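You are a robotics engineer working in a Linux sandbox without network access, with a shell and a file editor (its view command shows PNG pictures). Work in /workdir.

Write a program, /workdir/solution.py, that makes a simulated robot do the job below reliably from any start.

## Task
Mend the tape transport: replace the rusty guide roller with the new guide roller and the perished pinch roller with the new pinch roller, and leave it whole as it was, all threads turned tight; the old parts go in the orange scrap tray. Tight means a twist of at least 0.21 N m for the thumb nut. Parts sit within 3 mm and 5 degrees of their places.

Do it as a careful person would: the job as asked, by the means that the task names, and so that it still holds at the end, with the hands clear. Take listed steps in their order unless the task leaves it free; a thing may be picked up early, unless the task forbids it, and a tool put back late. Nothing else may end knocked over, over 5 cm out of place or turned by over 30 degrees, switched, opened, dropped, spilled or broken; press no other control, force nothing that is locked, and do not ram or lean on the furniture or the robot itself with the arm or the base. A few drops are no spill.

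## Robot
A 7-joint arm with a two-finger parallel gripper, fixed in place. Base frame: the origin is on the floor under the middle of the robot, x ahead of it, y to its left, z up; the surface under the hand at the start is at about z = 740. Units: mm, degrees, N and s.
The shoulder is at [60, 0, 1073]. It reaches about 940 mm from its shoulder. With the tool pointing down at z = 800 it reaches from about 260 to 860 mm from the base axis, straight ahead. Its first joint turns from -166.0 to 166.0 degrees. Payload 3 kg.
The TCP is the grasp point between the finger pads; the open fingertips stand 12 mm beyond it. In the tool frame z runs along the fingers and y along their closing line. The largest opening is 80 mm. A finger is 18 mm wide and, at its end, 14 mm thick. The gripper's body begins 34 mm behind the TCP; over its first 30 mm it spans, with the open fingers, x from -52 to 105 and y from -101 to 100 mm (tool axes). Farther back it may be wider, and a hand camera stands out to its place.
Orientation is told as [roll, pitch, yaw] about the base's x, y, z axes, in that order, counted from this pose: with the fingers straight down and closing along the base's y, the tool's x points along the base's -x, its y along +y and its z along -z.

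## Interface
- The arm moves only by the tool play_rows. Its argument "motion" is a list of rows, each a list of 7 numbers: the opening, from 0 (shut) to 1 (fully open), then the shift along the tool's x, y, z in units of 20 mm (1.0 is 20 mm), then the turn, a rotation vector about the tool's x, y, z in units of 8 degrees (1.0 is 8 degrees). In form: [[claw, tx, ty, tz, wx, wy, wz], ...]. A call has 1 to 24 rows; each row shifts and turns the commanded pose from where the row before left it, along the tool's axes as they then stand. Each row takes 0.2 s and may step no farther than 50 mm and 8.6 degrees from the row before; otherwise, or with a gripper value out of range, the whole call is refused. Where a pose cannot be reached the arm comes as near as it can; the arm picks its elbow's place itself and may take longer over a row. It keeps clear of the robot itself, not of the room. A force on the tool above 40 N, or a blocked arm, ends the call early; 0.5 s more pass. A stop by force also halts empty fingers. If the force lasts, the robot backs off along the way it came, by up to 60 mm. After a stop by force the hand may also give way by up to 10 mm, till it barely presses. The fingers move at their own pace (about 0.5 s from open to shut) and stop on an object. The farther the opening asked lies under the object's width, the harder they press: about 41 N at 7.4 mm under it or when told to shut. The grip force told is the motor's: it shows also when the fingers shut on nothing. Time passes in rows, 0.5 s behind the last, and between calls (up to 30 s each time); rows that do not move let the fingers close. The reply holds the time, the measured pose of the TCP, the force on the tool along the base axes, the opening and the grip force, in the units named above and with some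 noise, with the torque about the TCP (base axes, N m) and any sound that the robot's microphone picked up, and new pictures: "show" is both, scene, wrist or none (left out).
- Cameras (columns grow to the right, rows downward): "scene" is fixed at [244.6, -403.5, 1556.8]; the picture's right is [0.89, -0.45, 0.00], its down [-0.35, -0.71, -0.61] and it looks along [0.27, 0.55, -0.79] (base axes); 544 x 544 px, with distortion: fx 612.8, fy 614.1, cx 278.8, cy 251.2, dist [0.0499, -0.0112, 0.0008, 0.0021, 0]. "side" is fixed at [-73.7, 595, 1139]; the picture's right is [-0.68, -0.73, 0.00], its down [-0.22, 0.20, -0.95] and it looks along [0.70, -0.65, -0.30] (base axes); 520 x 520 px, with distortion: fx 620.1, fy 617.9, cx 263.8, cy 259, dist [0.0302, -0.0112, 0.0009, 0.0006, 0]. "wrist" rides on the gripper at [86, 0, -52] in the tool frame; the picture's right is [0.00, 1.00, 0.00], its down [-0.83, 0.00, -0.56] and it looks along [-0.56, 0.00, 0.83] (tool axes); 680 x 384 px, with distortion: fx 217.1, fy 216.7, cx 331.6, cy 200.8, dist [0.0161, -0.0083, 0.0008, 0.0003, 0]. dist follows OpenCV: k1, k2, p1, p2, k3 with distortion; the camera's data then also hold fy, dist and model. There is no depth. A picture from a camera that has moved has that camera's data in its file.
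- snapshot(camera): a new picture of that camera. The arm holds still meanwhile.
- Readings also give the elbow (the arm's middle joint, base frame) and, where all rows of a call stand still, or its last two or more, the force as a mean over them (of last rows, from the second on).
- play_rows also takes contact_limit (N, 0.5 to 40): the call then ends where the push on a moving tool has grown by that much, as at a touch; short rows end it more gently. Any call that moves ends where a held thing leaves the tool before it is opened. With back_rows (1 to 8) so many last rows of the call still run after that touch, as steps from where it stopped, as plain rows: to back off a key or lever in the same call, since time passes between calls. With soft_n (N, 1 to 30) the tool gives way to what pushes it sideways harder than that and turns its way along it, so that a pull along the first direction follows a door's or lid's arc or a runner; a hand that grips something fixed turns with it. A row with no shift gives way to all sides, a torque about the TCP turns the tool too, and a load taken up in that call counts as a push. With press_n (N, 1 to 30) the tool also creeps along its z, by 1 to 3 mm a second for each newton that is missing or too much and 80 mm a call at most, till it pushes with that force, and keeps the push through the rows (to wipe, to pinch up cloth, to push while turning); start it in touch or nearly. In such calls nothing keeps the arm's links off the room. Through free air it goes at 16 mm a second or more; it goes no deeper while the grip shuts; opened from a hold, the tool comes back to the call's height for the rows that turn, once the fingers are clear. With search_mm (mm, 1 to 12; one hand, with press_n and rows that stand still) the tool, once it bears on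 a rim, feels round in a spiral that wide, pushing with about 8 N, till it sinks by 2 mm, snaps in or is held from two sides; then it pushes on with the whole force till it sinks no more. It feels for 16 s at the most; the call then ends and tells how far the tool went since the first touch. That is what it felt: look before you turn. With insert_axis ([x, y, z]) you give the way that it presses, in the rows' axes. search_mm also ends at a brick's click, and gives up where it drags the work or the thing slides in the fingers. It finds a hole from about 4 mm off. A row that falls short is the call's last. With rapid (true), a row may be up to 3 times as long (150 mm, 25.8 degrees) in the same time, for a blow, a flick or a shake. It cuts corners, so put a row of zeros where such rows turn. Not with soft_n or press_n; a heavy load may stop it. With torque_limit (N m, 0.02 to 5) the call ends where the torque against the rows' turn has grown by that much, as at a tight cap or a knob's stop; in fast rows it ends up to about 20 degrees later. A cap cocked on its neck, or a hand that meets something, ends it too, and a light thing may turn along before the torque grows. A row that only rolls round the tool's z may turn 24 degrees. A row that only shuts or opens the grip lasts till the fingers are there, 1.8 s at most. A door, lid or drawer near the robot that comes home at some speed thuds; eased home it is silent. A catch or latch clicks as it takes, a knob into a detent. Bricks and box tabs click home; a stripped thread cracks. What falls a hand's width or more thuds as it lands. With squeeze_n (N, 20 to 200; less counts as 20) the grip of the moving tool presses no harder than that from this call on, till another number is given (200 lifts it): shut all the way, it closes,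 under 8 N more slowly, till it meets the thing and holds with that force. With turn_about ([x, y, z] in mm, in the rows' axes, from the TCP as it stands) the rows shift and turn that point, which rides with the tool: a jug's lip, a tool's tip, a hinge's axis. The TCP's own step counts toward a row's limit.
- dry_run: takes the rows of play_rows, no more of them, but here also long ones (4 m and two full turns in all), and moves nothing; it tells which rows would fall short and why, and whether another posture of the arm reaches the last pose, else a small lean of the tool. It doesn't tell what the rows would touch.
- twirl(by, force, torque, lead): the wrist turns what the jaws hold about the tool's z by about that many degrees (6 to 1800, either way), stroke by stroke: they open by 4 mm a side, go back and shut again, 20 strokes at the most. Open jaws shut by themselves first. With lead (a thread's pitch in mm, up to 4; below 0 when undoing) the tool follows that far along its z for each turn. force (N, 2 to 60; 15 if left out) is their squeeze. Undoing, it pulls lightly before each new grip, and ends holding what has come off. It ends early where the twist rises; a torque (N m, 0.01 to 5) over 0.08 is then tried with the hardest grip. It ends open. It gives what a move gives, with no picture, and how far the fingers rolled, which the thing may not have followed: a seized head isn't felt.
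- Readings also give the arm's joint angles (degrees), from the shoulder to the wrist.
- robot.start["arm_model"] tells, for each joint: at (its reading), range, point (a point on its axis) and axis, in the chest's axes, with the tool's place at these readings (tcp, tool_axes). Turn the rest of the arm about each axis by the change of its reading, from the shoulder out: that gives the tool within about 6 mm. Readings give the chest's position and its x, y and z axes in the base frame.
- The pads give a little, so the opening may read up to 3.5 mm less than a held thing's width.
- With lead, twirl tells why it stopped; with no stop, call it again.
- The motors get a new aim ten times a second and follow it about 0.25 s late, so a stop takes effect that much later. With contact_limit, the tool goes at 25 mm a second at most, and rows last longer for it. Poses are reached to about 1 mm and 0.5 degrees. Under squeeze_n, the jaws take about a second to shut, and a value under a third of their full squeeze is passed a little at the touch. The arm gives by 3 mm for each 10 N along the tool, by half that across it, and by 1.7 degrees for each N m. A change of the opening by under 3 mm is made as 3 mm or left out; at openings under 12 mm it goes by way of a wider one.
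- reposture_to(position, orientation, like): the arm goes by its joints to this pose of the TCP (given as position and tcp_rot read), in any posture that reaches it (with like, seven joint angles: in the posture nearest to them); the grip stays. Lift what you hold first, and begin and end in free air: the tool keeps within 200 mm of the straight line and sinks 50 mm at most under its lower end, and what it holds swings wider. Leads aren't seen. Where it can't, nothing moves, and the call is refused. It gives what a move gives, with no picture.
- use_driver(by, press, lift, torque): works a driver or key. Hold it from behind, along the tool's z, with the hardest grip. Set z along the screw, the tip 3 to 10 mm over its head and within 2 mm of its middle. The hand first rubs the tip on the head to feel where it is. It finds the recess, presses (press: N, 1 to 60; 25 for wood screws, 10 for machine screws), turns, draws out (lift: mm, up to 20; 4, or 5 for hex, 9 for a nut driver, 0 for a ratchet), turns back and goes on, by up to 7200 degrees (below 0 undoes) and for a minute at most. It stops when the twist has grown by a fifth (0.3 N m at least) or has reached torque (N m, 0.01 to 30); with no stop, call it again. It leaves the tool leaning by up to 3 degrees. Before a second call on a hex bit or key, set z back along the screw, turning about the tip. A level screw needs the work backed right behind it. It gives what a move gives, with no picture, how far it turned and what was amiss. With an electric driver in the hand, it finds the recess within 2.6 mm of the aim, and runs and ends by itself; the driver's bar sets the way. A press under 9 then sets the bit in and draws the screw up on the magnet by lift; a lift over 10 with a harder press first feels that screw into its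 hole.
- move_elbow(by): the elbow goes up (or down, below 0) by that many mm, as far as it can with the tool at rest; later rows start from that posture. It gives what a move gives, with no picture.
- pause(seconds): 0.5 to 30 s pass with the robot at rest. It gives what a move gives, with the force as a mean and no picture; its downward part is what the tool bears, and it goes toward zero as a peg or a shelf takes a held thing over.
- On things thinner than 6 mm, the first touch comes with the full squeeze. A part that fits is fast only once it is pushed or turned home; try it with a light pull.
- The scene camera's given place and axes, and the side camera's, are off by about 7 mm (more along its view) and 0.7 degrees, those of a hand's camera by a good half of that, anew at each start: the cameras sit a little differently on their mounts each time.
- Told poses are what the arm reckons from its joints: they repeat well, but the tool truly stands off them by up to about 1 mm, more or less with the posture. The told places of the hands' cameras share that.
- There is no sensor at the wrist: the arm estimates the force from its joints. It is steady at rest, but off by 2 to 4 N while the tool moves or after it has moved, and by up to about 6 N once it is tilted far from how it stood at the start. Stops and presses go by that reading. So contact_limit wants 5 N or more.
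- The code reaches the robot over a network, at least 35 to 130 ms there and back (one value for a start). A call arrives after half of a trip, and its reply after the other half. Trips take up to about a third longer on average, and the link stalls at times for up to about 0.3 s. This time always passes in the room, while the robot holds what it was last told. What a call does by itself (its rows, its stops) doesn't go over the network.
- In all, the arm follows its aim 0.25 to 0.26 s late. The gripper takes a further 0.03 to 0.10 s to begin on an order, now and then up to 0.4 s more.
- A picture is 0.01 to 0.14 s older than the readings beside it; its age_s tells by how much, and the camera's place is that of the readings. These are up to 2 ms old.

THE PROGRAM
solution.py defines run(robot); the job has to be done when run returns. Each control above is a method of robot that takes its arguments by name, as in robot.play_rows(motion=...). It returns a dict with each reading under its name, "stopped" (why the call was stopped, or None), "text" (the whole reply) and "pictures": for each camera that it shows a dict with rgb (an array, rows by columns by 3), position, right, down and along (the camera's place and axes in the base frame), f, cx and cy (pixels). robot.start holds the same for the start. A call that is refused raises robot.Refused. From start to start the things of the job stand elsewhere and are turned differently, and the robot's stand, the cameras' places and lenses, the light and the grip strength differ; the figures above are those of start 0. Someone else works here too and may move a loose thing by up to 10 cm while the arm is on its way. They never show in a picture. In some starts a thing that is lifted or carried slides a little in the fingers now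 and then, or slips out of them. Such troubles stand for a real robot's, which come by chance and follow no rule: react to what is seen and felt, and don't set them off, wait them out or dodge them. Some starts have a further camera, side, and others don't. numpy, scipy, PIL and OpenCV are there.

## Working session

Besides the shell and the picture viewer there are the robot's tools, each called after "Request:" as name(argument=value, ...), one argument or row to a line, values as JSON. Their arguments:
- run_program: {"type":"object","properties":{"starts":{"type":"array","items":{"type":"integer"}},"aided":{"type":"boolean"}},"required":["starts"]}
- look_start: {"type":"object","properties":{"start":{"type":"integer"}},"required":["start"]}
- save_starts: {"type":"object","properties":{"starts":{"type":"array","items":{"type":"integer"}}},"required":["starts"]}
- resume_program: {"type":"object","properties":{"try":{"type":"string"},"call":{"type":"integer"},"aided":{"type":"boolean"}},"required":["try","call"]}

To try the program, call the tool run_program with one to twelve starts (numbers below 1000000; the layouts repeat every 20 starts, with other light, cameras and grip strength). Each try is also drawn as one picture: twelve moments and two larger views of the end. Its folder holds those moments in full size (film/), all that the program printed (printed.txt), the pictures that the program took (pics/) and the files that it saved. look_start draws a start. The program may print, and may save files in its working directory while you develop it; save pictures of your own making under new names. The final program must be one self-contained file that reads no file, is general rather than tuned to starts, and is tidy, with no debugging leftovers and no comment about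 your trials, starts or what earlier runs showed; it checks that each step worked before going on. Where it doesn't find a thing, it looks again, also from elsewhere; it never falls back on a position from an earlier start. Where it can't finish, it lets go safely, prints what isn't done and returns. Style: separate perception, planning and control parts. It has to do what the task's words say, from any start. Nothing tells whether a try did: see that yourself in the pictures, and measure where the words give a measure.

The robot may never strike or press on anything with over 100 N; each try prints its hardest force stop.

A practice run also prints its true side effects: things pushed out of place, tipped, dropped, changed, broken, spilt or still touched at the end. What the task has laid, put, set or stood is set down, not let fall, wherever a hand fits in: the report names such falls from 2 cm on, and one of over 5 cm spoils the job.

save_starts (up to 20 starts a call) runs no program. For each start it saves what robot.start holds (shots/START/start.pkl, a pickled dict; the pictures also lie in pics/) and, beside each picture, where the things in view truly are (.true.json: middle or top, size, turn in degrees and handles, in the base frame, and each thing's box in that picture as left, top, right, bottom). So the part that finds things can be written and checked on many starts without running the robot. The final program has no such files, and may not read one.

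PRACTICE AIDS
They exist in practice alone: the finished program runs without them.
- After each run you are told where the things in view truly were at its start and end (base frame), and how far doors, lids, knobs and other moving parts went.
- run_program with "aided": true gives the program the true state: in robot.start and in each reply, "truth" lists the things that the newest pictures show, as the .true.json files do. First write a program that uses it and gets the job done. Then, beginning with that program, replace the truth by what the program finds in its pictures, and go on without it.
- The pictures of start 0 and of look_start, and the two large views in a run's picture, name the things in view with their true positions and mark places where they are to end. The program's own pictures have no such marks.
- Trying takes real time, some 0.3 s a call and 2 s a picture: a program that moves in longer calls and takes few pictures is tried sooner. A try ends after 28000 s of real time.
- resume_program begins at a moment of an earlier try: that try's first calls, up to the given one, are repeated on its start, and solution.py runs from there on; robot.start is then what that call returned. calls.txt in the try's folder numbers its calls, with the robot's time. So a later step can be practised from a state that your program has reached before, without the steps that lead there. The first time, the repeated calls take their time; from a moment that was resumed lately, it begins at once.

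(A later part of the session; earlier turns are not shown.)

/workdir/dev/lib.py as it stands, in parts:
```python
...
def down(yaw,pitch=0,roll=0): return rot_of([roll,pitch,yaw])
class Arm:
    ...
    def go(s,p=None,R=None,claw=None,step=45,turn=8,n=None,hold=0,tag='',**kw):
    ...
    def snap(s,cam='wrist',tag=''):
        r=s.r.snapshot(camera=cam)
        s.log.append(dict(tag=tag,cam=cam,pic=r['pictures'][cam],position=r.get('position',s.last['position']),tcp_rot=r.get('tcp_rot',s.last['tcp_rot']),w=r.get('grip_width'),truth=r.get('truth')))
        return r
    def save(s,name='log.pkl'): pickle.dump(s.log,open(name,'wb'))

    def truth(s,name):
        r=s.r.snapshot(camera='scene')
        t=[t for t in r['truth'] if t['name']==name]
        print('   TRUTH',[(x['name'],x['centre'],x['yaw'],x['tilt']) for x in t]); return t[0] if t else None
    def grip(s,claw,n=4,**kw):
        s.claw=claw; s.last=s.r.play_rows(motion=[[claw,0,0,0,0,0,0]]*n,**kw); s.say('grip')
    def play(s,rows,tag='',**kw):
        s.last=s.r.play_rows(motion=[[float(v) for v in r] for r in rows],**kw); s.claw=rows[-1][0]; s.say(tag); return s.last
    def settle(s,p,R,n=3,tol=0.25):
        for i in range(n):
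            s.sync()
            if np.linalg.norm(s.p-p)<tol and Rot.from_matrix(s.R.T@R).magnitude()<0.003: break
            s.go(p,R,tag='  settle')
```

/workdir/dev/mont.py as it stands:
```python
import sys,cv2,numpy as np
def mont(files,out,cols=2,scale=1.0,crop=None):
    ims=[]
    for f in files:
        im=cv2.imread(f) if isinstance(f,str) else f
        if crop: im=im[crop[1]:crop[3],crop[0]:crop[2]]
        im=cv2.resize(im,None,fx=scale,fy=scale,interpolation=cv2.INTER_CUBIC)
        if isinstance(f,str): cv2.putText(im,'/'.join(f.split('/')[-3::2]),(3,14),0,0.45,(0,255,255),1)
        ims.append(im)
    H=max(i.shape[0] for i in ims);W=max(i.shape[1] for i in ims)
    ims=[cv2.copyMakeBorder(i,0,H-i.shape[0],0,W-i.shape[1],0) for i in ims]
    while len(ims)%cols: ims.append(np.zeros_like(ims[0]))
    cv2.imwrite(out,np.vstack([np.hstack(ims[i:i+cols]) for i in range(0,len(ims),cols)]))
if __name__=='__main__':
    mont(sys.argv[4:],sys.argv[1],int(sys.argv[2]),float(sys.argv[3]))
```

```bash
cd /workdir && cut -c1-210 runs/007_start0/log.txt | sed 's/ aim / /; s/ stop None {}//' 
```

```text
 t 202.6 [509. 327. 860.] pos [509.5, 327.2, 860.8] [-0.1, 0.3, 0.1] F [-2.3, -2.5, -1.3] T [0.2, -0.31, -0.09] w 56.1 0.0
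 t 204.2 [509. 327. 769.] pos [508.6, 327.7, 769.2] [0.2, 0.2, 0.1] F [-0.9, -1.6, 0.3] T [0.23, -0.02, -0.01] w 56.1 0.1
  settle t 204.9 [509. 327. 769.] pos [509.3, 327.4, 768.6] [-0.1, -0.3, 0.1] F [-1.6, -1.4, -0.7] T [0.15, -0.03, -0.04] w 56.1 0.2
grip t 206.4 None pos [509.3, 327.3, 768.5] [-0.1, -0.3, -0.3] F [-1.6, -0.7, -1.0] T [0.12, 0.04, -0.05] w 29.1 40.8 stop None {'mean force': [-1.64, -0.93, -0.99]}
 t 208.8 [509. 327. 850.] pos [508.3, 326.9, 850.2] [0.1, -0.1, 0.1] F [-0.2, -3.5, -0.5] T [0.33, 0.13, -0.07] w 29.1 41.1
   TRUTH [('guide roller', [508.0, 327.0, 843.0], 132.0, 0)]
 t 212.0 [501.  96. 850.] pos [501.9, 96.2, 849.8] [0.1, 0.1, 90.0] F [-3.0, -1.0, -0.3] T [0.06, -0.22, -0.09] w 28.8 40.1
 t 212.9 [503.  96. 835.] pos [503.4, 95.5, 834.5] [0.1, 0.0, 90.0] F [-2.1, -0.6, 1.2] T [-0.01, -0.18, 0.04] w 28.8 39.8
guide2 over t 213.7 [503.  96. 832.] pos [503.2, 95.6, 833.0] [0.1, 0.0, 90.0] F [0.6, -3.0, 3.0] T [0.23, 0.11, 0.0] w 28.8 39.9
  settle t 214.4 [503.  96. 832.] pos [502.3, 97.1, 831.7] [-0.1, -0.4, 90.0] F [-1.2, 0.1, 0.6] T [-0.06, -0.18, -0.03] w 28.8 40.4
guide2 t 216.0 None pos [502.3, 96.8, 828.5] [-0.1, -0.4, 90.0] F [-2.1, -2.2, 1.1] T [0.12, -0.26, -0.01] w 28.8 39.9 stop None {'mean force': [-1.91, -2.16, 0.92]}
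guide2 t 217.5 None pos [501.6, 96.3, 825.4] [0.0, -0.4, 89.9] F [-3.9, -4.4, 1.2] T [0.24, -0.09, -0.06] w 28.8 40.4 stop None {'mean force': [-3.91, -4.08, 1.5]}
guide2 t 219.1 None pos [501.7, 96.2, 822.7] [-0.1, 0.0, 90.0] F [-5.8, -4.7, 3.6] T [0.23, -0.02, 0.09] w 28.8 40.2 stop None {'mean force': [-5.86, -4.64, 3.53]}
guide2 t 220.7 None pos [501.7, 96.5, 819.4] [-0.2, 0.0, 90.0] F [-6.0, -3.3, 2.0] T [0.14, -0.27, 0.09] w 28.8 39.3 stop None {'mean force': [-5.9, -3.53, 1.94]}
guide2 t 222.2 None pos [501.6, 96.3, 817.1] [-0.2, 0.0, 89.9] F [-7.3, -3.3, 2.5] T [0.2, -0.26, -0.08] w 29.1 40.4 stop None {'mean force': [-7.25, -3.37, 2.56]}
guide2 t 223.8 None pos [501.5, 96.3, 813.6] [-0.2, 0.0, 90.0] F [-5.0, -4.3, 1.1] T [0.26, -0.13, 0.08] w 29.1 39.8 stop None {'mean force': [-5.03, -4.16, 1.12]}
guide2 t 225.3 None pos [501.5, 96.2, 811.0] [-0.2, 0.0, 90.0] F [-5.2, -3.4, 1.1] T [0.14, -0.17, -0.07] w 29.1 39.8 stop None {'mean force': [-5.05, -3.41, 1.02]}
   TRUTH [('guide roller', [501.0, 96.0, 802.0], -135.0, 0)]
   TRUTH [('tape transport plate', [535.0, 50.0, 777.0], -90.0, 0)]
 t 226.4 [501.  96. 835.] pos [501.1, 96.4, 834.7] [-0.1, 0.0, 90.0] F [-3.2, -2.0, -2.4] T [0.22, -0.27, -0.1] w 29.1 40.5
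guide0 over t 227.2 [501.  96. 832.] pos [501.7, 96.5, 832.0] [-0.1, 0.0, 90.0] F [-2.1, -2.6, -1.9] T [0.22, -0.07, -0.09] w 29.1 40.4
  settle t 228.0 [501.  96. 832.] pos [501.2, 95.5, 832.0] [-0.1, 0.0, 90.0] F [-1.8, -2.4, -1.7] T [0.23, -0.05, -0.05] w 29.1 39.9
guide0 t 229.6 None pos [501.1, 95.4, 828.7] [-0.2, 0.0, 90.0] F [-2.9, -3.1, 1.0] T [0.29, -0.27, -0.02] w 29.1 40.0 stop None {'mean force': [-2.9, -3.04, 0.84]}
guide0 t 231.1 None pos [501.4, 95.8, 826.3] [-0.1, -0.1, 90.0] F [-2.9, -0.4, 2.9] T [0.12, -0.35, -0.02] w 29.1 39.8 stop None {'mean force': [-2.92, -0.59, 2.98]}
guide0 t 232.7 None pos [501.3, 95.7, 822.9] [-0.1, 0.0, 90.0] F [-1.0, -1.9, 1.6] T [0.09, -0.15, 0.03] w 29.1 39.4 stop None {'mean force': [-1.0, -1.9, 1.53]}
guide0 t 234.2 None pos [501.1, 95.7, 819.5] [-0.1, 0.0, 90.0] F [-1.0, 0.9, -0.9] T [-0.15, -0.17, 0.14] w 29.1 40.4 stop None {'mean force': [-1.19, 0.53, -1.05]}
guide0 t 235.8 None pos [501.2, 95.6, 817.5] [-0.1, 0.0, 90.0] F [-1.4, -2.2, 1.6] T [0.23, -0.02, 0.15] w 29.1 40.4 stop None {'mean force': [-1.39, -2.18, 1.57]}
guide0 t 237.4 None pos [501.1, 95.8, 814.1] [-0.1, 0.0, 90.0] F [-2.4, -1.6, 2.0] T [0.11, -0.23, 0.1] w 29.1 40.3 stop None {'mean force': [-2.35, -1.53, 1.84]}
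guide0 t 238.9 None pos [501.2, 95.7, 810.9] [-0.1, 0.0, 90.0] F [-2.6, -2.1, 2.2] T [0.16, -0.25, -0.01] w 29.1 40.0 stop None {'mean force': [-2.7, -2.09, 2.21]}
guide0 t 240.5 None pos [501.2, 95.7, 807.6] [-0.1, 0.0, 90.0] F [-1.3, -0.5, 0.2] T [-0.05, -0.17, -0.04] w 29.1 39.6 stop None {'mean force': [-1.32, -0.28, 0.53]}
guide0 t 242.0 None pos [501.1, 95.5, 805.0] [-0.1, 0.0, 90.0] F [-1.9, -2.1, 1.5] T [0.17, -0.21, -0.02] w 29.1 39.6 stop None {'mean force': [-1.96, -2.0, 1.45]}
guide0 t 243.6 None pos [500.9, 95.5, 802.2] [-0.1, 0.0, 90.0] F [-2.6, -2.7, 1.8] T [0.23, -0.25, 0.16] w 29.1 40.3 stop None {'mean force': [-2.6, -2.77, 1.77]}
guide0 t 245.2 None pos [500.9, 95.8, 799.2] [-0.1, 0.0, 90.0] F [-1.1, -1.4, 0.2] T [0.02, -0.16, 0.08] w 29.1 40.1 stop None {'mean force': [-1.22, -1.42, 0.15]}
guide0 t 246.7 None pos [501.2, 95.8, 795.9] [-0.1, 0.0, 90.0] F [-2.0, -3.5, 0.3] T [0.38, -0.28, -0.03] w 29.1 40.4 stop None {'mean force': [-1.92, -3.09, 0.28]}
guide0 t 248.3 None pos [501.5, 95.7, 795.0] [0.2, -0.2, 89.9] F [-3.7, -3.1, 5.5] T [0.25, -0.22, -0.04] w 29.1 40.6 stop None {'mean force': [-3.62, -3.14, 5.53]}
guide0 t 249.6 None pos [501.7, 95.8, 795.0] [0.3, -0.2, 90.0] F [-3.4, -1.7, -0.2] T [0.19, -0.15, 0.21] w 29.1 40.2 stop stopped in row 4: the force on the tool changed by as much as was asked; the comman
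   TRUTH [('guide roller', [501.0, 96.0, 786.0], -135.0, 0)]
   TRUTH [('tape transport plate', [535.0, 50.0, 777.0], -90.0, 0)]
grip t 251.5 None pos [501.6, 95.9, 795.0] [0.3, -0.2, 90.0] F [-2.9, -1.7, -0.9] T [0.21, -0.15, 0.2] w 48.0 0.0 stop None {'mean force': [-2.82, -1.67, -0.86]}
   TRUTH [('guide roller', [501.0, 96.0, 786.0], -135.0, 0)]
 t 252.5 [501.  96. 860.] pos [500.9, 96.5, 859.8] [-0.1, 0.0, 90.0] F [-3.3, 0.2, -2.1] T [0.06, -0.31, 0.05] w 48.0 0.1
 t 255.5 [535. 250. 860.] pos [535.6, 249.2, 859.5] [-0.1, 0.2, -0.2] F [-3.9, -2.4, -0.6] T [0.25, -0.35, 0.04] w 63.9 0.0
 t 257.1 [535. 250. 769.] pos [535.1, 250.7, 768.8] [0.1, -0.3, 0.0] F [-1.4, -1.3, -0.1] T [-0.01, -0.08, 0.11] w 63.9 0.1
  settle t 257.9 [535. 250. 769.] pos [534.3, 249.5, 769.0] [-0.1, 0.3, 0.1] F [-2.4, -2.1, 1.2] T [0.25, -0.21, 0.15] w 63.9 0.0
grip t 259.3 None pos [534.5, 249.5, 769.0] [-0.1, 0.2, 0.1] F [-1.5, -1.3, 1.8] T [0.06, -0.07, 0.09] w 39.3 41.1 stop None {'mean force': [-1.43, -1.47, 1.58]}
 t 261.7 [535. 250. 850.] pos [534.5, 250.1, 850.1] [-0.1, 0.2, 0.1] F [-3.2, -2.3, -0.7] T [0.15, -0.25, -0.1] w 39.0 40.7
   TRUTH [('pinch roller', [535.0, 250.0, 842.0], -95.0, 0)]
 t 265.8 [501.   4. 850.] pos [501.2, 4.4, 849.7] [-0.3, -0.1, 134.7] F [-2.4, -1.7, -1.1] T [0.11, -0.16, -0.07] w 39.0 40.2
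 t 266.6 [502.   4. 835.] pos [502.8, 3.6, 835.5] [0.1, 0.1, 135.2] F [-0.7, -3.4, -0.4] T [0.2, -0.09, 0.02] w 39.0 40.4
pinch1 over t 267.4 [502.   4. 832.] pos [501.5, 4.0, 832.1] [0.1, 0.1, 135.1] F [-3.7, -1.3, 1.2] T [0.06, -0.19, 0.09] w 39.0 40.2
  settle t 268.2 [502.   4. 832.] pos [501.4, 4.1, 832.1] [0.1, 0.1, 135.2] F [-3.8, -1.3, 1.4] T [0.05, -0.21, 0.1] w 39.0 40.3
pinch1 t 269.7 None pos [501.5, 3.8, 829.0] [0.1, 0.1, 135.2] F [-3.5, 1.5, 0.2] T [-0.25, -0.38, 0.01] w 39.0 39.8 stop None {'mean force': [-3.53, 1.53, 0.1]}
pinch1 t 271.3 None pos [501.6, 3.8, 825.8] [0.1, 0.1, 135.2] F [-1.9, -2.2, 0.8] T [0.1, -0.28, 0.06] w 39.0 40.4 stop None {'mean force': [-2.06, -1.88, 0.63]}
pinch1 t 272.9 None pos [501.6, 3.7, 823.2] [-0.3, 0.0, 135.2] F [-1.7, -2.2, -0.8] T [0.18, -0.16, 0.12] w 39.0 40.2 stop None {'mean force': [-1.57, -2.17, -0.72]}
pinch1 t 274.4 None pos [501.8, 3.5, 819.9] [-0.3, 0.0, 135.1] F [-2.5, -3.4, 2.3] T [0.29, -0.25, 0.24] w 39.0 40.7 stop None {'mean force': [-2.39, -3.31, 2.1]}
pinch1 t 276.0 None pos [501.7, 3.4, 817.5] [-0.3, 0.0, 135.1] F [-1.5, -1.3, 0.9] T [0.02, -0.17, 0.18] w 39.0 40.0 stop None {'mean force': [-1.47, -1.37, 0.8]}
pinch1 t 277.6 None pos [501.8, 3.6, 814.1] [-0.3, 0.0, 135.2] F [-1.8, -2.4, 0.9] T [0.22, -0.07, 0.14] w 39.0 40.1 stop None {'mean force': [-1.81, -2.47, 0.84]}
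pinch1 t 279.1 None pos [501.9, 3.5, 810.6] [-0.3, 0.0, 135.2] F [-2.5, -0.6, 1.2] T [-0.11, -0.16, 0.1] w 39.0 40.2 stop None {'mean force': [-2.49, -0.77, 1.17]}
   TRUTH [('pinch roller', [501.0, 4.0, 802.0], 40.0, 0)]
   TRUTH [('tape transport plate', [535.0, 50.0, 777.0], -90.0, 0)]
 t 280.1 [501.   4. 835.] pos [500.2, 4.0, 835.2] [0.1, 0.1, 134.6] F [-1.9, -1.2, -0.4] T [0.12, -0.12, 0.08] w 39.0 40.6
pinch0 over t 281.0 [501.   4. 832.] pos [501.2, 4.4, 831.9] [0.1, 0.1, 135.2] F [-1.0, 0.0, -1.0] T [-0.02, 0.01, 0.09] w 39.0 40.3
  settle t 281.7 [501.   4. 832.] pos [501.1, 4.3, 832.1] [0.1, 0.1, 135.1] F [-1.0, 0.0, -1.1] T [0.0, 0.01, 0.08] w 39.0 40.9
pinch0 t 283.3 None pos [501.2, 4.4, 829.3] [0.1, 0.1, 135.1] F [-2.3, -2.2, 2.3] T [0.31, -0.11, 0.1] w 39.0 40.2 stop None {'mean force': [-2.2, -2.33, 2.35]}
pinch0 t 284.8 None pos [501.6, 3.7, 826.4] [0.1, 0.1, 135.1] F [-2.0, -5.8, 0.3] T [0.46, -0.26, 0.14] w 39.0 39.6 stop None {'mean force': [-2.24, -5.36, 0.15]}
pinch0 t 286.4 None pos [501.6, 3.8, 823.4] [0.1, 0.1, 135.1] F [-2.3, -0.2, 0.7] T [0.03, -0.2, 0.11] w 39.0 40.3 stop None {'mean force': [-2.17, -0.49, 0.89]}
pinch0 t 288.0 None pos [501.9, 3.6, 820.5] [-0.2, 0.0, 135.1] F [-2.2, -3.7, 2.2] T [0.45, -0.2, 0.02] w 39.0 40.4 stop None {'mean force': [-2.8, -3.8, 2.66]}
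pinch0 t 289.5 None pos [501.6, 3.6, 817.3] [-0.2, -0.1, 135.1] F [-2.0, -0.8, -0.8] T [0.03, -0.17, 0.1] w 39.0 39.8 stop None {'mean force': [-2.07, -0.67, -0.84]}
pinch0 t 291.1 None pos [501.6, 3.6, 814.3] [-0.2, -0.1, 135.1] F [-2.7, -1.1, 1.8] T [0.09, -0.29, 0.03] w 39.0 40.3 stop None {'mean force': [-2.68, -1.17, 1.81]}
pinch0 t 292.6 None pos [501.7, 3.7, 811.2] [-0.2, -0.1, 135.1] F [-0.2, -2.8, -1.3] T [0.19, -0.15, 0.08] w 39.0 40.8 stop None {'mean force': [-0.23, -2.83, -1.15]}
pinch0 t 294.2 None pos [501.6, 3.8, 807.8] [-0.2, -0.1, 135.1] F [-3.0, -0.9, 0.8] T [0.11, -0.26, 0.0] w 39.0 39.9 stop None {'mean force': [-2.75, -1.0, 0.93]}
pinch0 t 295.8 None pos [501.8, 3.8, 805.3] [-0.1, 0.0, 135.0] F [-1.9, -3.1, 1.4] T [0.08, 0.02, 0.13] w 39.0 40.2 stop None {'mean force': [-1.75, -2.62, 1.39]}
pinch0 t 297.3 None pos [501.7, 3.5, 802.4] [-0.2, 0.0, 135.1] F [-3.4, -1.5, 0.9] T [-0.02, -0.26, 0.07] w 39.0 40.1 stop None {'mean force': [-3.49, -2.23, 1.28]}
pinch0 t 298.9 None pos [501.5, 3.6, 798.9] [-0.2, 0.0, 135.1] F [-1.8, -3.9, -0.1] T [0.2, -0.18, -0.07] w 39.0 40.0 stop None {'mean force': [-1.69, -3.75, 0.14]}
pinch0 t 300.4 None pos [502.0, 3.6, 796.9] [-0.1, 0.0, 135.0] F [-2.8, -3.9, 2.0] T [-0.06, -0.21, -0.05] w 39.0 39.9 stop None {'mean force': [-2.77, -3.83, 2.12]}
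pinch0 t 302.0 None pos [501.9, 3.7, 794.7] [-0.1, 0.0, 135.0] F [-4.8, -4.8, 5.2] T [0.2, -0.21, 0.11] w 39.0 40.2 stop None {'mean force': [-4.86, -4.67, 5.3]}
pinch0 t 303.4 None pos [501.8, 3.7, 794.8] [-0.2, 0.0, 135.1] F [-2.1, -3.1, 0.3] T [0.26, -0.22, 0.17] w 39.0 40.3 stop stopped in row 4: the force on the tool changed by as much as was asked; the command
   TRUTH [('pinch roller', [501.0, 4.0, 786.0], 40.0, 0)]
   TRUTH [('tape transport plate', [535.0, 50.0, 777.0], -90.0, 0)]
grip t 305.2 None pos [501.8, 3.6, 794.8] [-0.2, 0.0, 135.1] F [-2.1, -2.4, 0.5] T [0.26, -0.25, 0.17] w 56.1 0.0 stop None {'mean force': [-2.08, -2.49, 0.49]}
   TRUTH [('pinch roller', [501.0, 4.0, 786.0], 40.0, 0)]
 t 306.2 [501.   4. 860.] pos [500.6, 4.0, 859.3] [-0.3, 0.0, 135.1] F [-1.9, -3.1, 0.1] T [0.39, -0.24, -0.13] w 56.1 0.1
   TRUTH [('roller bridge', [400.0, 50.0, 744.0], -89.0, 0)]
 t 308.4 [400.  50. 860.] pos [400.7, 49.9, 860.1] [0.4, 0.3, 89.8] F [-0.5, -1.1, -2.1] T [0.23, -0.01, -0.05] w 40.2 0.0
 t 310.3 [400.  50. 765.] pos [401.8, 50.5, 775.1] [-0.3, 0.3, 89.7] F [-2.4, -2.6, -0.2] T [0.15, -0.33, 0.04] w 40.2 0.0 stop stopped in row 5: the force on the tool passed its limit at 40 N (the readings
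 t 312.8 [400.  50. 754.] pos [400.8, 49.6, 761.0] [-2.8, -0.3, 89.8] F [-3.4, -5.0, 0.6] T [0.57, -0.37, -0.03] w 40.2 0.0 stop stopped in row 8: the force on the tool passed its limit at 40 N (the reading
grip t 313.8 None pos [400.6, 50.1, 760.7] [-2.6, -0.5, 90.0] F [-5.5, -2.1, 1.5] T [0.36, -0.49, -0.01] w 0.0 31.2 stop None {'mean force': [-5.14, -2.51, 1.23]}
 t 316.3 [400.  50. 850.] pos [400.0, 50.6, 849.4] [0.3, 0.2, 89.8] F [-3.0, -1.4, -0.6] T [0.12, -0.2, -0.01] w 0.0 31.5
   TRUTH [('roller bridge', [400.0, 50.0, 744.0], -89.0, 0)]
 t 317.5 [501.  50. 835.] pos [501.2, 49.6, 834.8] [0.3, 0.1, 90.2] F [-2.6, -2.4, 0.4] T [0.29, -0.15, 0.15] w 0.0 31.7
   TRUTH [('roller bridge', [400.0, 50.0, 744.0], -89.0, 0)]
bridge over t 318.5 [501.  50. 833.] pos [501.4, 50.3, 832.8] [0.0, 0.1, 89.7] F [-3.0, -3.4, -1.4] T [0.25, -0.27, -0.04] w 0.0 31.1
  settle t 319.3 [501.  50. 833.] pos [500.3, 49.9, 833.0] [-0.2, -0.4, 90.2] F [-1.6, -4.4, 0.6] T [0.26, -0.16, 0.05] w 0.0 30.8
bridge t 320.9 None pos [500.2, 49.7, 829.9] [-0.2, -0.4, 90.2] F [-0.8, -0.7, 1.1] T [0.04, -0.15, 0.02] w 0.0 31.2 stop None {'mean force': [-0.9, -0.73, 1.1]}
bridge t 322.4 None pos [500.1, 49.8, 826.9] [-0.2, -0.4, 90.2] F [-2.1, -1.4, 0.4] T [0.17, -0.19, -0.05] w 0.0 31.9 stop None {'mean force': [-2.26, -1.71, 1.08]}
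bridge t 324.0 None pos [499.9, 49.7, 826.8] [-0.2, -0.3, 90.2] F [-2.4, -2.3, -0.6] T [0.28, -0.24, 0.0] w 0.0 31.4 stop stopped in row 4: the force on the tool changed by as much as was asked; the command
   TRUTH [('roller bridge', [400.0, 50.0, 744.0], -89.0, 0)]
   TRUTH [('tape transport plate', [535.0, 50.0, 777.0], -90.0, 0)]
grip t 325.8 None pos [500.0, 49.7, 826.8] [-0.2, -0.4, 90.2] F [-2.4, -2.2, -0.2] T [0.29, -0.17, 0.02] w 39.9 0.1 stop None {'mean force': [-2.44, -2.25, -0.27]}
   TRUTH [('roller bridge', [400.0, 50.0, 744.0], -89.0, 0)]
 t 326.6 [501.  50. 860.] pos [501.5, 49.2, 859.7] [0.0, 0.0, 90.2] F [-1.9, -3.1, 0.1] T [0.26, -0.17, 0.12] w 39.9 0.0
   TRUTH [('thumb nut', [400.0, -60.0, 747.0], 105.0, 0)]
 t 329.8 [400. -60. 860.] pos [398.9, -59.0, 860.0] [-0.2, 0.0, -0.2] F [-0.3, -2.3, 1.8] T [0.17, 0.02, -0.02] w 44.1 0.0
 t 331.4 [400. -60. 765.] pos [399.7, -60.2, 765.0] [0.1, 0.0, 0.0] F [-1.9, -2.8, 0.5] T [0.22, -0.1, 0.07] w 44.1 0.1
 t 332.8 [400. -60. 755.] pos [400.3, -59.8, 755.0] [0.2, 0.0, 0.1] F [-1.5, -1.9, 1.7] T [0.09, 0.05, 0.07] w 44.1 0.1
grip t 334.1 None pos [400.4, -59.8, 755.1] [0.2, 0.0, 0.1] F [-1.3, -2.0, 1.7] T [0.13, 0.07, 0.06] w 26.7 23.8 stop None {'mean force': [-1.35, -1.94, 1.68]}
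 t 336.7 [400. -60. 850.] pos [400.4, -59.3, 850.0] [-0.2, 0.1, 0.1] F [-2.2, -3.4, -0.9] T [0.34, -0.3, -0.18] w 26.7 24.4
   TRUTH [('thumb nut', [400.0, -60.0, 842.0], 105.0, 1)]
 t 339.8 [501.  50. 840.] pos [501.9, 49.7, 840.4] [0.1, 0.1, 89.6] F [-4.5, -3.9, -0.8] T [0.29, -0.47, 0.04] w 26.7 24.0
 t 342.5 [501.  50. 840.] pos [500.7, 49.5, 840.8] [0.0, 0.4, 169.9] F [0.1, -3.1, -2.9] T [0.22, -0.08, 0.03] w 26.7 24.1
   TRUTH [('thumb nut', [500.0, 49.0, 833.0], -85.0, 0)]
nut over t 343.4 [501.  50. 835.] pos [500.7, 49.7, 834.2] [-0.2, -0.1, 170.3] F [-2.3, -1.6, -0.4] T [0.2, -0.26, 0.07] w 26.7 23.8
  settle t 344.2 [501.  50. 835.] pos [501.5, 50.6, 835.4] [0.2, -0.2, 169.8] F [-2.4, 0.1, -1.0] T [-0.13, -0.3, 0.04] w 26.7 23.4
nut t 345.5 None pos [501.2, 50.3, 834.1] [0.1, -0.2, 169.9] F [-3.5, -1.8, 0.2] T [0.07, -0.23, 0.03] w 26.7 24.1 stop None {'mean force': [-3.53, -1.79, 0.28]}
nut t 346.9 None pos [501.1, 50.4, 831.2] [0.1, -0.2, 169.9] F [-2.8, -1.2, 1.3] T [0.03, -0.24, -0.05] w 26.7 23.7 stop None {'mean force': [-2.82, -1.21, 1.31]}
nut t 348.3 None pos [501.3, 50.2, 829.5] [0.1, -0.2, 169.9] F [-2.7, -3.3, -0.6] T [0.21, -0.25, -0.07] w 26.7 23.8 stop None {'mean force': [-2.59, -3.22, -0.31]}
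nut t 349.4 None pos [501.3, 50.1, 828.0] [0.1, -0.3, 169.9] F [-1.7, -3.2, 0.5] T [0.29, -0.1, 0.01] w 26.7 24.1 stop stopped in row 3: the force on the tool changed by as much as was asked; the commanded 
   TRUTH [('thumb nut', [501.0, 50.0, 820.0], -85.0, 0)]
   TRUTH [('tape transport plate', [535.0, 50.0, 777.0], -90.0, 0)]
```

```bash
cd /workdir && grep -n -A14 "^at bridge" runs/005_start0/printed.txt | cut -c1-420; python dev/mont.py pics/m.png 3 0.9 $(ls runs/007_start0/film/* | tail -6); ls runs/007_start0/pics | tr '\n' ' '
```

```text
103:at bridge t 124.8 aim [501.  50. 810.] pos [501.1, 50.1, 809.8] [-0.2, 0.0, 89.7] F [-3.5, -2.5, 2.5] T [0.18, -0.35, 0.22] w 35.7 0.0 stop None {}
104-  settle t 125.6 aim [501.  50. 810.] pos [500.9, 50.2, 809.9] [-0.2, 0.0, 90.2] F [-1.7, -1.7, 0.8] T [0.13, -0.09, 0.22] w 35.7 0.1 stop None {}
105-  settle t 126.3 aim [501.  50. 810.] pos [500.8, 50.3, 809.7] [0.3, -0.2, 90.2] F [-1.2, -1.8, 0.0] T [0.16, -0.12, 0.06] w 35.7 0.0 stop None {}
106-  settle t 127.1 aim [501.  50. 810.] pos [501.0, 50.1, 809.9] [-0.2, 0.0, 89.7] F [-1.9, -1.6, 1.0] T [0.17, -0.21, 0.08] w 35.7 0.0 stop None {}
107-grip t 128.1 aim None pos [501.1, 49.9, 809.8] [-0.2, 0.0, 89.7] F [-1.8, -1.6, 1.2] T [0.17, -0.18, 0.07] w 17.4 40.9 stop None {'mean force': [-1.78, -1.64, 1.16]}
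108-lift t 130.1 aim [501.  50. 830.] pos [500.5, 49.7, 830.6] [-0.2, 0.0, 89.7] F [-2.7, -2.8, -1.9] T [0.38, -0.29, -0.17] w 17.4 41.6 stop None {}
109-   TRUTH [('roller bridge', [500.0, 50.0, 823.0], -90.0, 0)]
110- t 131.5 aim [400.  50. 830.] pos [399.9, 49.6, 829.8] [0.1, 0.3, 90.0] F [-1.9, -2.8, 0.1] T [0.3, -0.21, 0.09] w 17.4 41.5 stop None {}
111- t 133.0 aim [400.  50. 757.] pos [400.3, 50.0, 775.1] [-0.4, 0.0, 90.5] F [-2.3, -1.7, -0.7] T [0.1, -0.15, -0.05] w 17.4 41.3 stop stopped in row 4: the force on the tool passed its limit at 40 N (the readings are from after the stop); the commanded pose is now the measured one {'stopped in row 4': 'the force on the tool passed its limit at 40 N (the readings are from after the stop); the commanded pose is now 
112-setdown t 135.0 aim [400.  50. 749.] pos [400.5, 49.8, 772.7] [-0.5, 0.0, 90.5] F [-1.1, -2.8, 0.3] T [0.27, -0.07, 0.15] w 17.4 40.8 stop stopped in row 8: the force on the tool passed its limit at 40 N (the readings are from after the stop); the commanded pose is now the measured one {'stopped in row 8': 'the force on the tool passed its limit at 40 N (the readings are from after the stop); the commanded pose i
113-grip t 136.5 aim None pos [400.5, 50.1, 772.9] [-0.5, 0.0, 90.5] F [-2.2, -0.2, -1.4] T [0.01, -0.15, 0.06] w 39.6 0.0 stop None {'mean force': [-2.09, -0.31, -1.41]}
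114- t 137.5 aim [400.  50. 860.] pos [400.1, 50.1, 860.1] [-0.6, -0.1, 90.5] F [-2.1, 0.0, -1.2] T [0.03, -0.38, -0.09] w 39.6 0.1 stop None {}
115-   TRUTH [('roller bridge', [400.0, 50.0, 744.0], -89.0, 0)]
116- t 138.8 aim [501.  96. 850.] pos [501.4, 96.6, 849.6] [0.2, 0.4, 89.9] F [-1.5, -3.4, -1.4] T [0.18, -0.19, 0.04] w 51.6 0.1 stop None {}
117-at roller t 140.6 aim [501.  96. 795.] pos [500.1, 95.6, 795.2] [-0.2, -0.1, 90.0] F [-1.2, -1.0, 1.4] T [-0.04, -0.04, -0.05] w 51.6 0.0 stop None {}
208_wrist.json 208_wrist.png 212_wrist.json 212_wrist.png 215_scene.json 215_scene.png 217_wrist.json 217_wrist.png 219_wrist.json 219_wrist.png 230_scene.json 230_scene.png 231_scene.json 231_scene.png 232_wrist.json 232_wrist.png 233_side.json 233_side.png 235_wrist.json 235_wrist.png 253_scene.json 253_scene.png 254_scene.json 254_scene.png 255_wrist.json 255_wrist.png 256_side.json 256_side.png 258_scene.json 258_scene.png 260_wrist.json 260_wrist.png 262_wrist.json 262_wrist.png 266_wrist.json 266_wrist.png 268_scene.json 268_scene.png 270_wrist.json 270_wrist.png 272_wrist.json 272_wrist.png 283_scene.json 283_scene.png 284_scene.json 284_scene.png 285_wrist.json 285_wrist.png 286_side.json 286_side.png 288_wrist.json 288_wrist.png 306_scene.json 306_scene.png 307_scene.json 307_scene.png 308_wrist.json 308_wrist.png 309_side.json 309_side.png 311_scene.json 311_scene.png 313_wrist.json 313_wrist.png 314_scene.json 314_scene.png 316_wrist.json 316_wrist.png 320_wrist.json 320_wrist.png 322_scene.json 322_scene.png 324_wrist.json 324_wrist.png 325_scene.json 325_scene.png 331_scene.json 331_scene.png 332_scene.json 332_scene.png 333_wrist.json 333_wrist.png 334_side.json 334_side.png 336_scene.json 336_scene.png 338_wrist.json 338_wrist.png 339_scene.json 339_scene.png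 341_wrist.json 341_wrist.png 345_wrist.json 345_wrist.png 347_scene.json 347_scene.png 350_wrist.json 350_wrist.png 351_scene.json 351_scene.png 358_scene.json 358_scene.png 359_scene.json 359_scene.png 360_wrist.json 360_wrist.png 361_side.json 361_side.png 
```

View /workdir/pics/m.png

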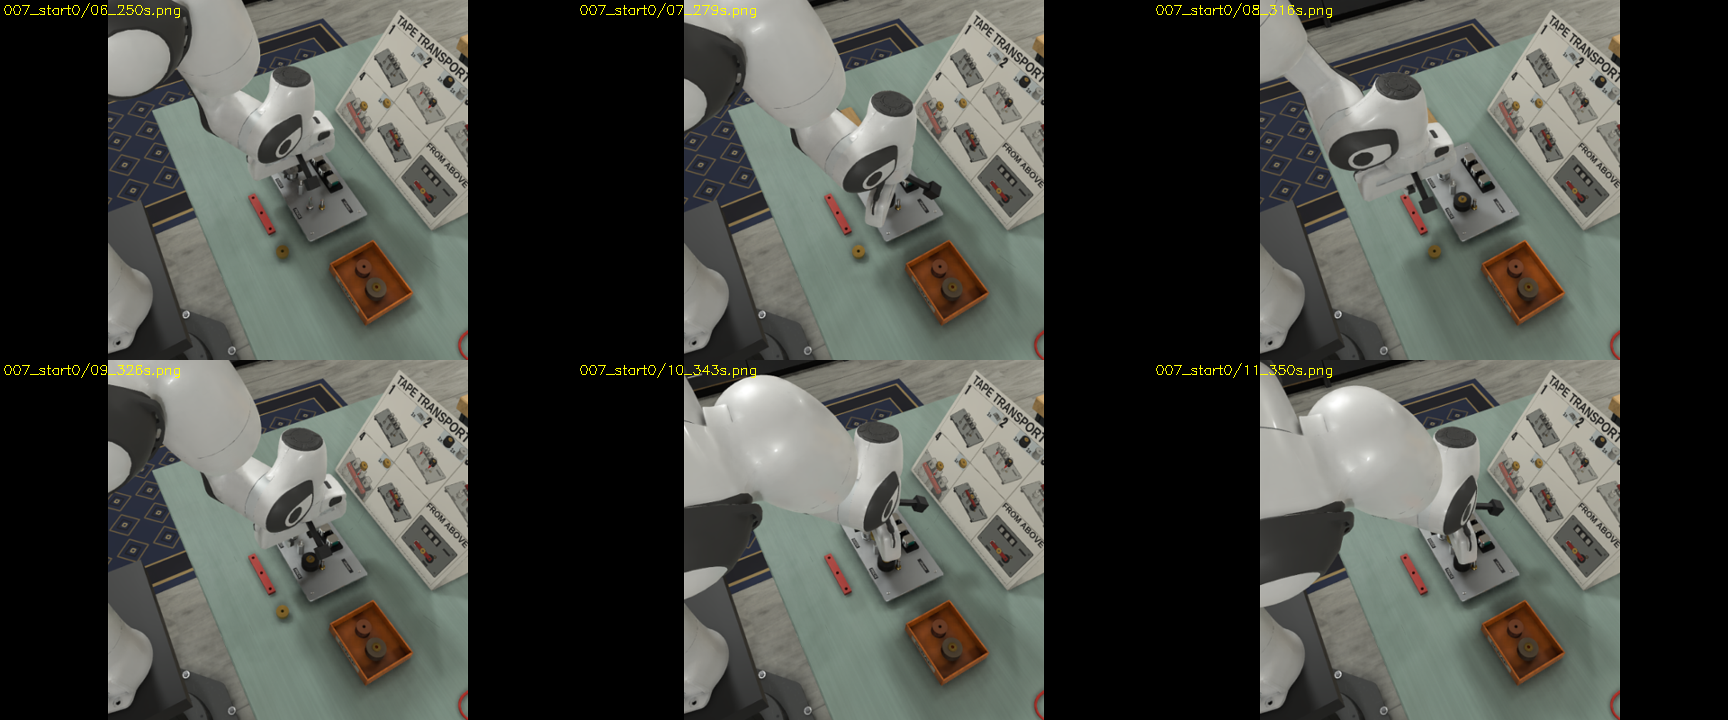

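```bash
cd /workdir && grep -n " 306\.[0-9] s" runs/007_start0/calls.txt
cat > dev/e3.py <<'E'
import builtins
_f=open('log.txt','w')
def print(*a,**k): builtins.print(*a,file=_f,flush=True)
def run(robot):
    a=Arm(robot)
    def drop_on(p,R,z0,z1,tag):
        a.go([p[0],p[1],z0],R,tag=tag+' over'); a.settle(np.array([p[0],p[1],z0]),R,n=1)
        n=int((z0-z1)/2)
        a.play([[0,0,0,2/20,0,0,0]]*n,tag,contact_limit=8)
    a.go([425,50,860],down(0),claw=0); a.go([425,50,754],down(0),step=15); a.go([385,50,754],down(0),step=5); a.go([390,50,860],down(0))
    b=a.truth('roller bridge'); y=b['yaw']+180; b=b['centre']
    a.go([b[0],b[1],860],down(y),claw=0.5); a.snap(tag='bridge table')
    a.go([b[0],b[1],765],down(y),step=20);a.go([b[0],b[1],753.5],down(y),step=3); a.grip(0,1,squeeze_n=40); a.snap(tag='bridge held')
    a.go([b[0],b[1],850],down(y),step=10); a.truth('roller bridge')
    a.go([501,50,835],down(90)); a.snap(tag='bridge pre'); a.truth('roller bridge')
    drop_on([501,50],down(90),833,808,'bridge')
    a.truth('roller bridge'); a.truth('tape transport plate'); a.snap(tag='bridge in')
    a.grip(0.5); a.truth('roller bridge'); a.go([501,50,860],down(90)); a.snap(tag='bridge on')
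    b=a.truth('thumb nut')['centre']
    a.go([b[0],b[1],860],down(0),claw=0.55); a.snap(tag='nut table')
    a.go([b[0],b[1],765],down(0),step=20);a.go([b[0],b[1],755],down(0),step=3); a.grip(0,1,squeeze_n=25); a.snap(tag='nut held')
    a.go([b[0],b[1],850],down(0),step=10); a.truth('thumb nut')
    a.go([501,50,840],down(90));a.go([501,50,840],down(170)); a.snap(tag='nut pre'); a.truth('thumb nut')
    drop_on([501,50],down(170),835,822,'nut')
    a.truth('thumb nut'); a.snap(tag='nut in')
    for i in range(12):
        a.play([[0,0,0,1/15/20,0,0,3]]*10,'turn',torque_limit=0.25)
        st=a.last['stopped']
        a.truth('thumb nut')
        if st: break
        a.grip(0.5,1)
        a.play([[0.5,0,0,0,0,0,-3]]*10,'rewind')
        a.grip(0,1,squeeze_n=25)
    a.truth('tape transport plate'); a.snap(tag='nut down')
    a.save()
E
cat dev/lib.py > solution.py; echo >> solution.py; cat dev/e3.py >> solution.py
```

```text
279:279 306.2 s play_rows
280:280 306.3 s snapshot
281:281 306.4 s snapshot
```

Request:
resume_program(
  try="007_start0",
  call=279,
  aided=true,
)

```text
start 0: the program ran to its end; ended at 400 s after 78 calls; force stops 0; side effects: tt nut is still touched; picture: runs/008_start0/film.png
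truly, at the start (base frame, mm): guide roller middle [509.0, 327.0, 761.0], turned 131.0 degrees; pinch roller middle [535.0, 250.0, 761.0], turned -90.0 degrees; roller bridge middle [501.0, 50.0, 803.0], turned -90.0 degrees; thumb nut middle [501.0, 50.0, 814.0], turned -90.0 degrees; rusty guide roller middle [501.0, 96.0, 786.0], turned -90.0 degrees; perished pinch roller middle [501.0, 4.0, 786.0], turned -90.0 degrees; orange scrap tray top [528.0, -192.0, 744.0], turned -87.0 degrees; roller board middle [525.0, 280.0, 750.0], turned -90.0 degrees; tape transport plate middle [535.0, 50.0, 777.0], turned -90.0 degrees
truly, at the end (base frame, mm): guide roller middle [501.0, 96.0, 786.0], turned -138.0 degrees; pinch roller middle [500.0, 4.0, 786.0], turned 45.0 degrees; roller bridge middle [367.0, 50.0, 744.0], turned -90.0 degrees; thumb nut middle [501.0, 50.0, 816.0], turned -164.0 degrees; rusty guide roller middle [531.0, -171.0, 756.0], turned 180.0 degrees; perished pinch roller middle [530.0, -218.0, 756.0], turned 135.0 degrees; orange scrap tray top [529.0, -197.0, 744.0], turned -87.0 degrees; tape transport plate middle [535.0, 50.0, 777.0], turned -90.0 degrees; roller board middle [525.0, 281.0, 750.0], turned -90.0 degrees; scrap tray middle [529.0, -197.0, 755.0], turned -87.0 degrees; tape transport leaflet middle [815.0, 50.0, 873.0], turned -90.0 degrees
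```

```bash
cd /workdir && cut -c1-260 runs/008_start0/log.txt | sed 's/ aim / /; s/ stop None {}//' | grep -v "^grip\|^ t "
```

```text
   TRUTH [('roller bridge', [367.0, 50.0, 744.0], -90.0, 0)]
   TRUTH [('roller bridge', [367.0, 50.0, 744.0], -90.0, 0)]
   TRUTH [('roller bridge', [367.0, 50.0, 744.0], -90.0, 0)]
bridge over t 325.9 [501.  50. 833.] pos [500.6, 50.3, 833.1] [-0.4, 0.2, 90.4] F [-3.7, -1.2, 1.3] T [0.04, -0.35, 0.04] w 0.0 32.2
  settle t 326.7 [501.  50. 833.] pos [501.6, 49.5, 833.0] [0.1, -0.1, 89.8] F [-3.7, -2.2, 0.2] T [0.04, -0.44, 0.1] w 0.0 31.8
bridge t 328.4 None pos [501.3, 49.7, 826.6] [0.1, -0.1, 89.9] F [-1.9, -1.6, 2.2] T [0.08, -0.14, -0.1] w 0.0 32.2 stop stopped in row 6: the force on the tool changed by as much as was asked; the commanded pose now lies on the row's line, as far along as
   TRUTH [('roller bridge', [367.0, 50.0, 744.0], -90.0, 0)]
   TRUTH [('tape transport plate', [535.0, 50.0, 777.0], -90.0, 0)]
   TRUTH [('roller bridge', [367.0, 50.0, 744.0], -90.0, 0)]
   TRUTH [('thumb nut', [400.0, -60.0, 747.0], 105.0, 0)]
   TRUTH [('thumb nut', [400.0, -60.0, 842.0], 105.0, 0)]
   TRUTH [('thumb nut', [500.0, 50.0, 829.0], -85.0, 0)]
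nut over t 348.0 [501.  50. 835.] pos [500.6, 49.6, 835.3] [0.1, -0.1, 169.8] F [0.4, -2.3, 1.2] T [0.19, 0.17, 0.08] w 26.7 25.7
  settle t 348.8 [501.  50. 835.] pos [500.9, 50.2, 835.3] [-0.4, 0.0, 170.3] F [-1.6, -2.0, 2.3] T [0.03, -0.19, 0.01] w 26.7 25.7
nut t 350.1 None pos [501.6, 49.9, 830.8] [-0.4, 0.0, 170.4] F [-1.3, -2.6, 2.1] T [0.05, -0.02, -0.05] w 26.7 25.8 stop stopped in row 4: the force on the tool changed by as much as was asked; the commanded pose now lies on the row's line, as far along as
   TRUTH [('thumb nut', [501.0, 50.0, 820.0], -85.0, 0)]
turn t 353.7 None pos [501.1, 50.3, 830.0] [0.1, 0.1, -69.4] F [-4.2, -2.1, 1.4] T [0.34, -0.2, -0.08] w 26.7 25.2
   TRUTH [('thumb nut', [501.0, 50.0, 819.0], 36.0, 0)]
rewind t 357.3 None pos [501.3, 50.2, 830.1] [-0.2, 0.3, 170.8] F [-1.2, -3.3, -1.7] T [0.44, -0.01, -0.09] w 39.6 0.1
turn t 362.3 None pos [500.9, 49.9, 829.2] [0.3, 0.0, -69.8] F [-2.5, -1.3, 0.9] T [0.11, -0.17, -0.11] w 26.7 24.2
   TRUTH [('thumb nut', [501.0, 50.0, 819.0], 155.0, 0)]
rewind t 365.9 None pos [501.9, 50.7, 829.0] [-0.2, 0.3, 170.7] F [-1.9, -1.7, -0.9] T [0.04, -0.21, -0.05] w 39.6 0.0
turn t 369.8 None pos [500.7, 50.4, 828.0] [0.3, 0.1, -70.0] F [-4.8, -0.1, 1.1] T [0.19, -0.17, -0.06] w 26.7 24.1
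   TRUTH [('thumb nut', [501.0, 50.0, 818.0], -85.0, 0)]
rewind t 373.4 None pos [500.8, 50.0, 827.7] [0.0, 0.3, 170.7] F [-1.6, -2.4, 0.3] T [0.32, -0.34, -0.18] w 39.6 0.1
turn t 378.3 None pos [500.9, 49.8, 827.0] [0.2, 0.0, -70.1] F [-3.2, -5.7, 1.2] T [0.03, 0.14, -0.13] w 26.7 24.4
   TRUTH [('thumb nut', [501.0, 50.0, 817.0], 35.0, 0)]
rewind t 381.9 None pos [501.0, 50.0, 826.7] [-0.2, 0.2, 170.7] F [-1.5, -3.0, -0.2] T [0.26, -0.1, 0.0] w 39.6 0.0
turn t 385.8 None pos [500.8, 49.9, 826.0] [0.2, -0.1, -70.0] F [-3.9, -3.7, 1.2] T [0.34, -0.28, -0.08] w 26.7 24.1
   TRUTH [('thumb nut', [501.0, 50.0, 817.0], 155.0, 0)]
rewind t 389.4 None pos [501.7, 50.3, 825.9] [-0.1, 0.4, 170.7] F [-0.9, -3.5, -1.1] T [0.33, 0.03, -0.05] w 39.6 0.1
turn t 393.3 None pos [500.6, 50.3, 825.1] [0.2, 0.0, -70.0] F [-4.2, 0.0, 0.5] T [0.01, 0.07, -0.08] w 26.7 24.7
   TRUTH [('thumb nut', [501.0, 50.0, 816.0], -85.0, 0)]
rewind t 396.9 None pos [501.4, 50.5, 824.5] [-0.2, 0.1, 170.8] F [-4.1, -1.2, -1.0] T [0.21, -0.39, -0.09] w 39.6 0.1
turn t 400.2 None pos [500.9, 49.8, 824.2] [-0.2, -0.2, 91.1] F [-3.0, -1.7, 0.0] T [0.24, -0.11, 0.08] w 26.7 24.5 stop stopped in row 4: the torque grew by the amount asked; the commanded pose is now the measured one {'stopped in row 4': 'the torque grew
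   TRUTH [('thumb nut', [501.0, 50.0, 816.0], -164.0, 0)]
   TRUTH [('tape transport plate', [535.0, 50.0, 777.0], -90.0, 0)]
```

```bash
cd /workdir && cut -c1-200 runs/008_start0/log.txt | sed 's/ aim / /; s/ stop None {}//' | sed -n 5,12p; python - <<'E'
import pickle,sys,numpy as np,cv2
sys.path.insert(0,'dev')
from mont import mont
L=pickle.load(open(f'runs/008_start0/log.pkl','rb'))
L7=pickle.load(open(f'runs/007_start0/log.pkl','rb'))
print([(i,l['tag'],l['cam']) for i,l in enumerate(L7)])
W=[l for l in L7 if l['cam']=='wrist' and l['tag']=='pre']
ims=[np.asarray(l['pic']['rgb'])[:,:,::-1].copy() for l in (L[0],L[1],L[7],W[1],W[3],L[9])]
mont(ims,'pics/m.png',2,1.2)
E
```

```text
   TRUTH [('roller bridge', [367.0, 50.0, 744.0], -90.0, 0)]
 t 318.2 [367.  50. 860.] pos [367.1, 50.0, 859.9] [0.2, 0.3, 90.0] F [-2.6, -2.9, -0.5] T [0.23, -0.32, -0.16] w 39.9 0.1
 t 319.8 [367.  50. 765.] pos [366.8, 50.6, 765.1] [0.1, 0.0, 89.9] F [-1.2, -1.9, 0.8] T [0.07, -0.08, 0.01] w 39.9 0.0
 t 321.2 [367.   50.  753.5] pos [367.6, 50.6, 753.6] [0.1, 0.0, 89.8] F [-1.1, -1.9, 1.1] T [0.24, -0.07, 0.0] w 39.9 0.1
grip t 322.1 None pos [367.7, 50.6, 753.7] [0.1, 0.0, 89.9] F [-1.7, -2.0, 1.0] T [0.29, -0.15, 0.0] w 17.1 41.5 stop None {'mean force': [-1.42, -2.05, 1.08]}
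 t 323.6 [367.  50. 850.] pos [366.9, 50.3, 797.7] [0.1, -0.1, 89.8] F [-2.8, -2.4, -0.7] T [0.13, -0.24, -0.09] w 0.0 31.7 stop stopped in row 5: the held thing left the tool; the commanded pose 
   TRUTH [('roller bridge', [367.0, 50.0, 744.0], -90.0, 0)]
 t 325.0 [501.  50. 835.] pos [500.9, 50.0, 835.3] [0.3, -0.1, 89.9] F [-2.9, -3.2, 0.6] T [0.26, -0.28, -0.03] w 0.0 31.9
[(0, '', 'wrist'), (1, '', 'wrist'), (2, '', 'wrist'), (3, 'pre', 'wrist'), (4, 'in', 'wrist'), (5, '', 'side'), (6, 'pre', 'wrist'), (7, 'in', 'wrist'), (8, '', 'side'), (9, '', 'wrist'), (10, '', 'wrist'), (11, '', 'wrist'), (12, '', 'wrist'), (13, 'pre', 'wrist'), (14, 'in', 'wrist'), (15, '', 'side'), (16, 'pre', 'wrist'), (17, 'in', 'wrist'), (18, '', 'side'), (19, '', 'wrist'), (20, '', 'wrist'), (21, '', 'wrist'), (22, 'pre', 'wrist'), (23, 'in', 'wrist'), (24, '', 'side'), (25, '', 'wrist'), (26, '', 'wrist'), (27, '', 'wrist'), (28, 'pre', 'wrist'), (29, 'in', 'wrist'), (30, '', 'side')]
```

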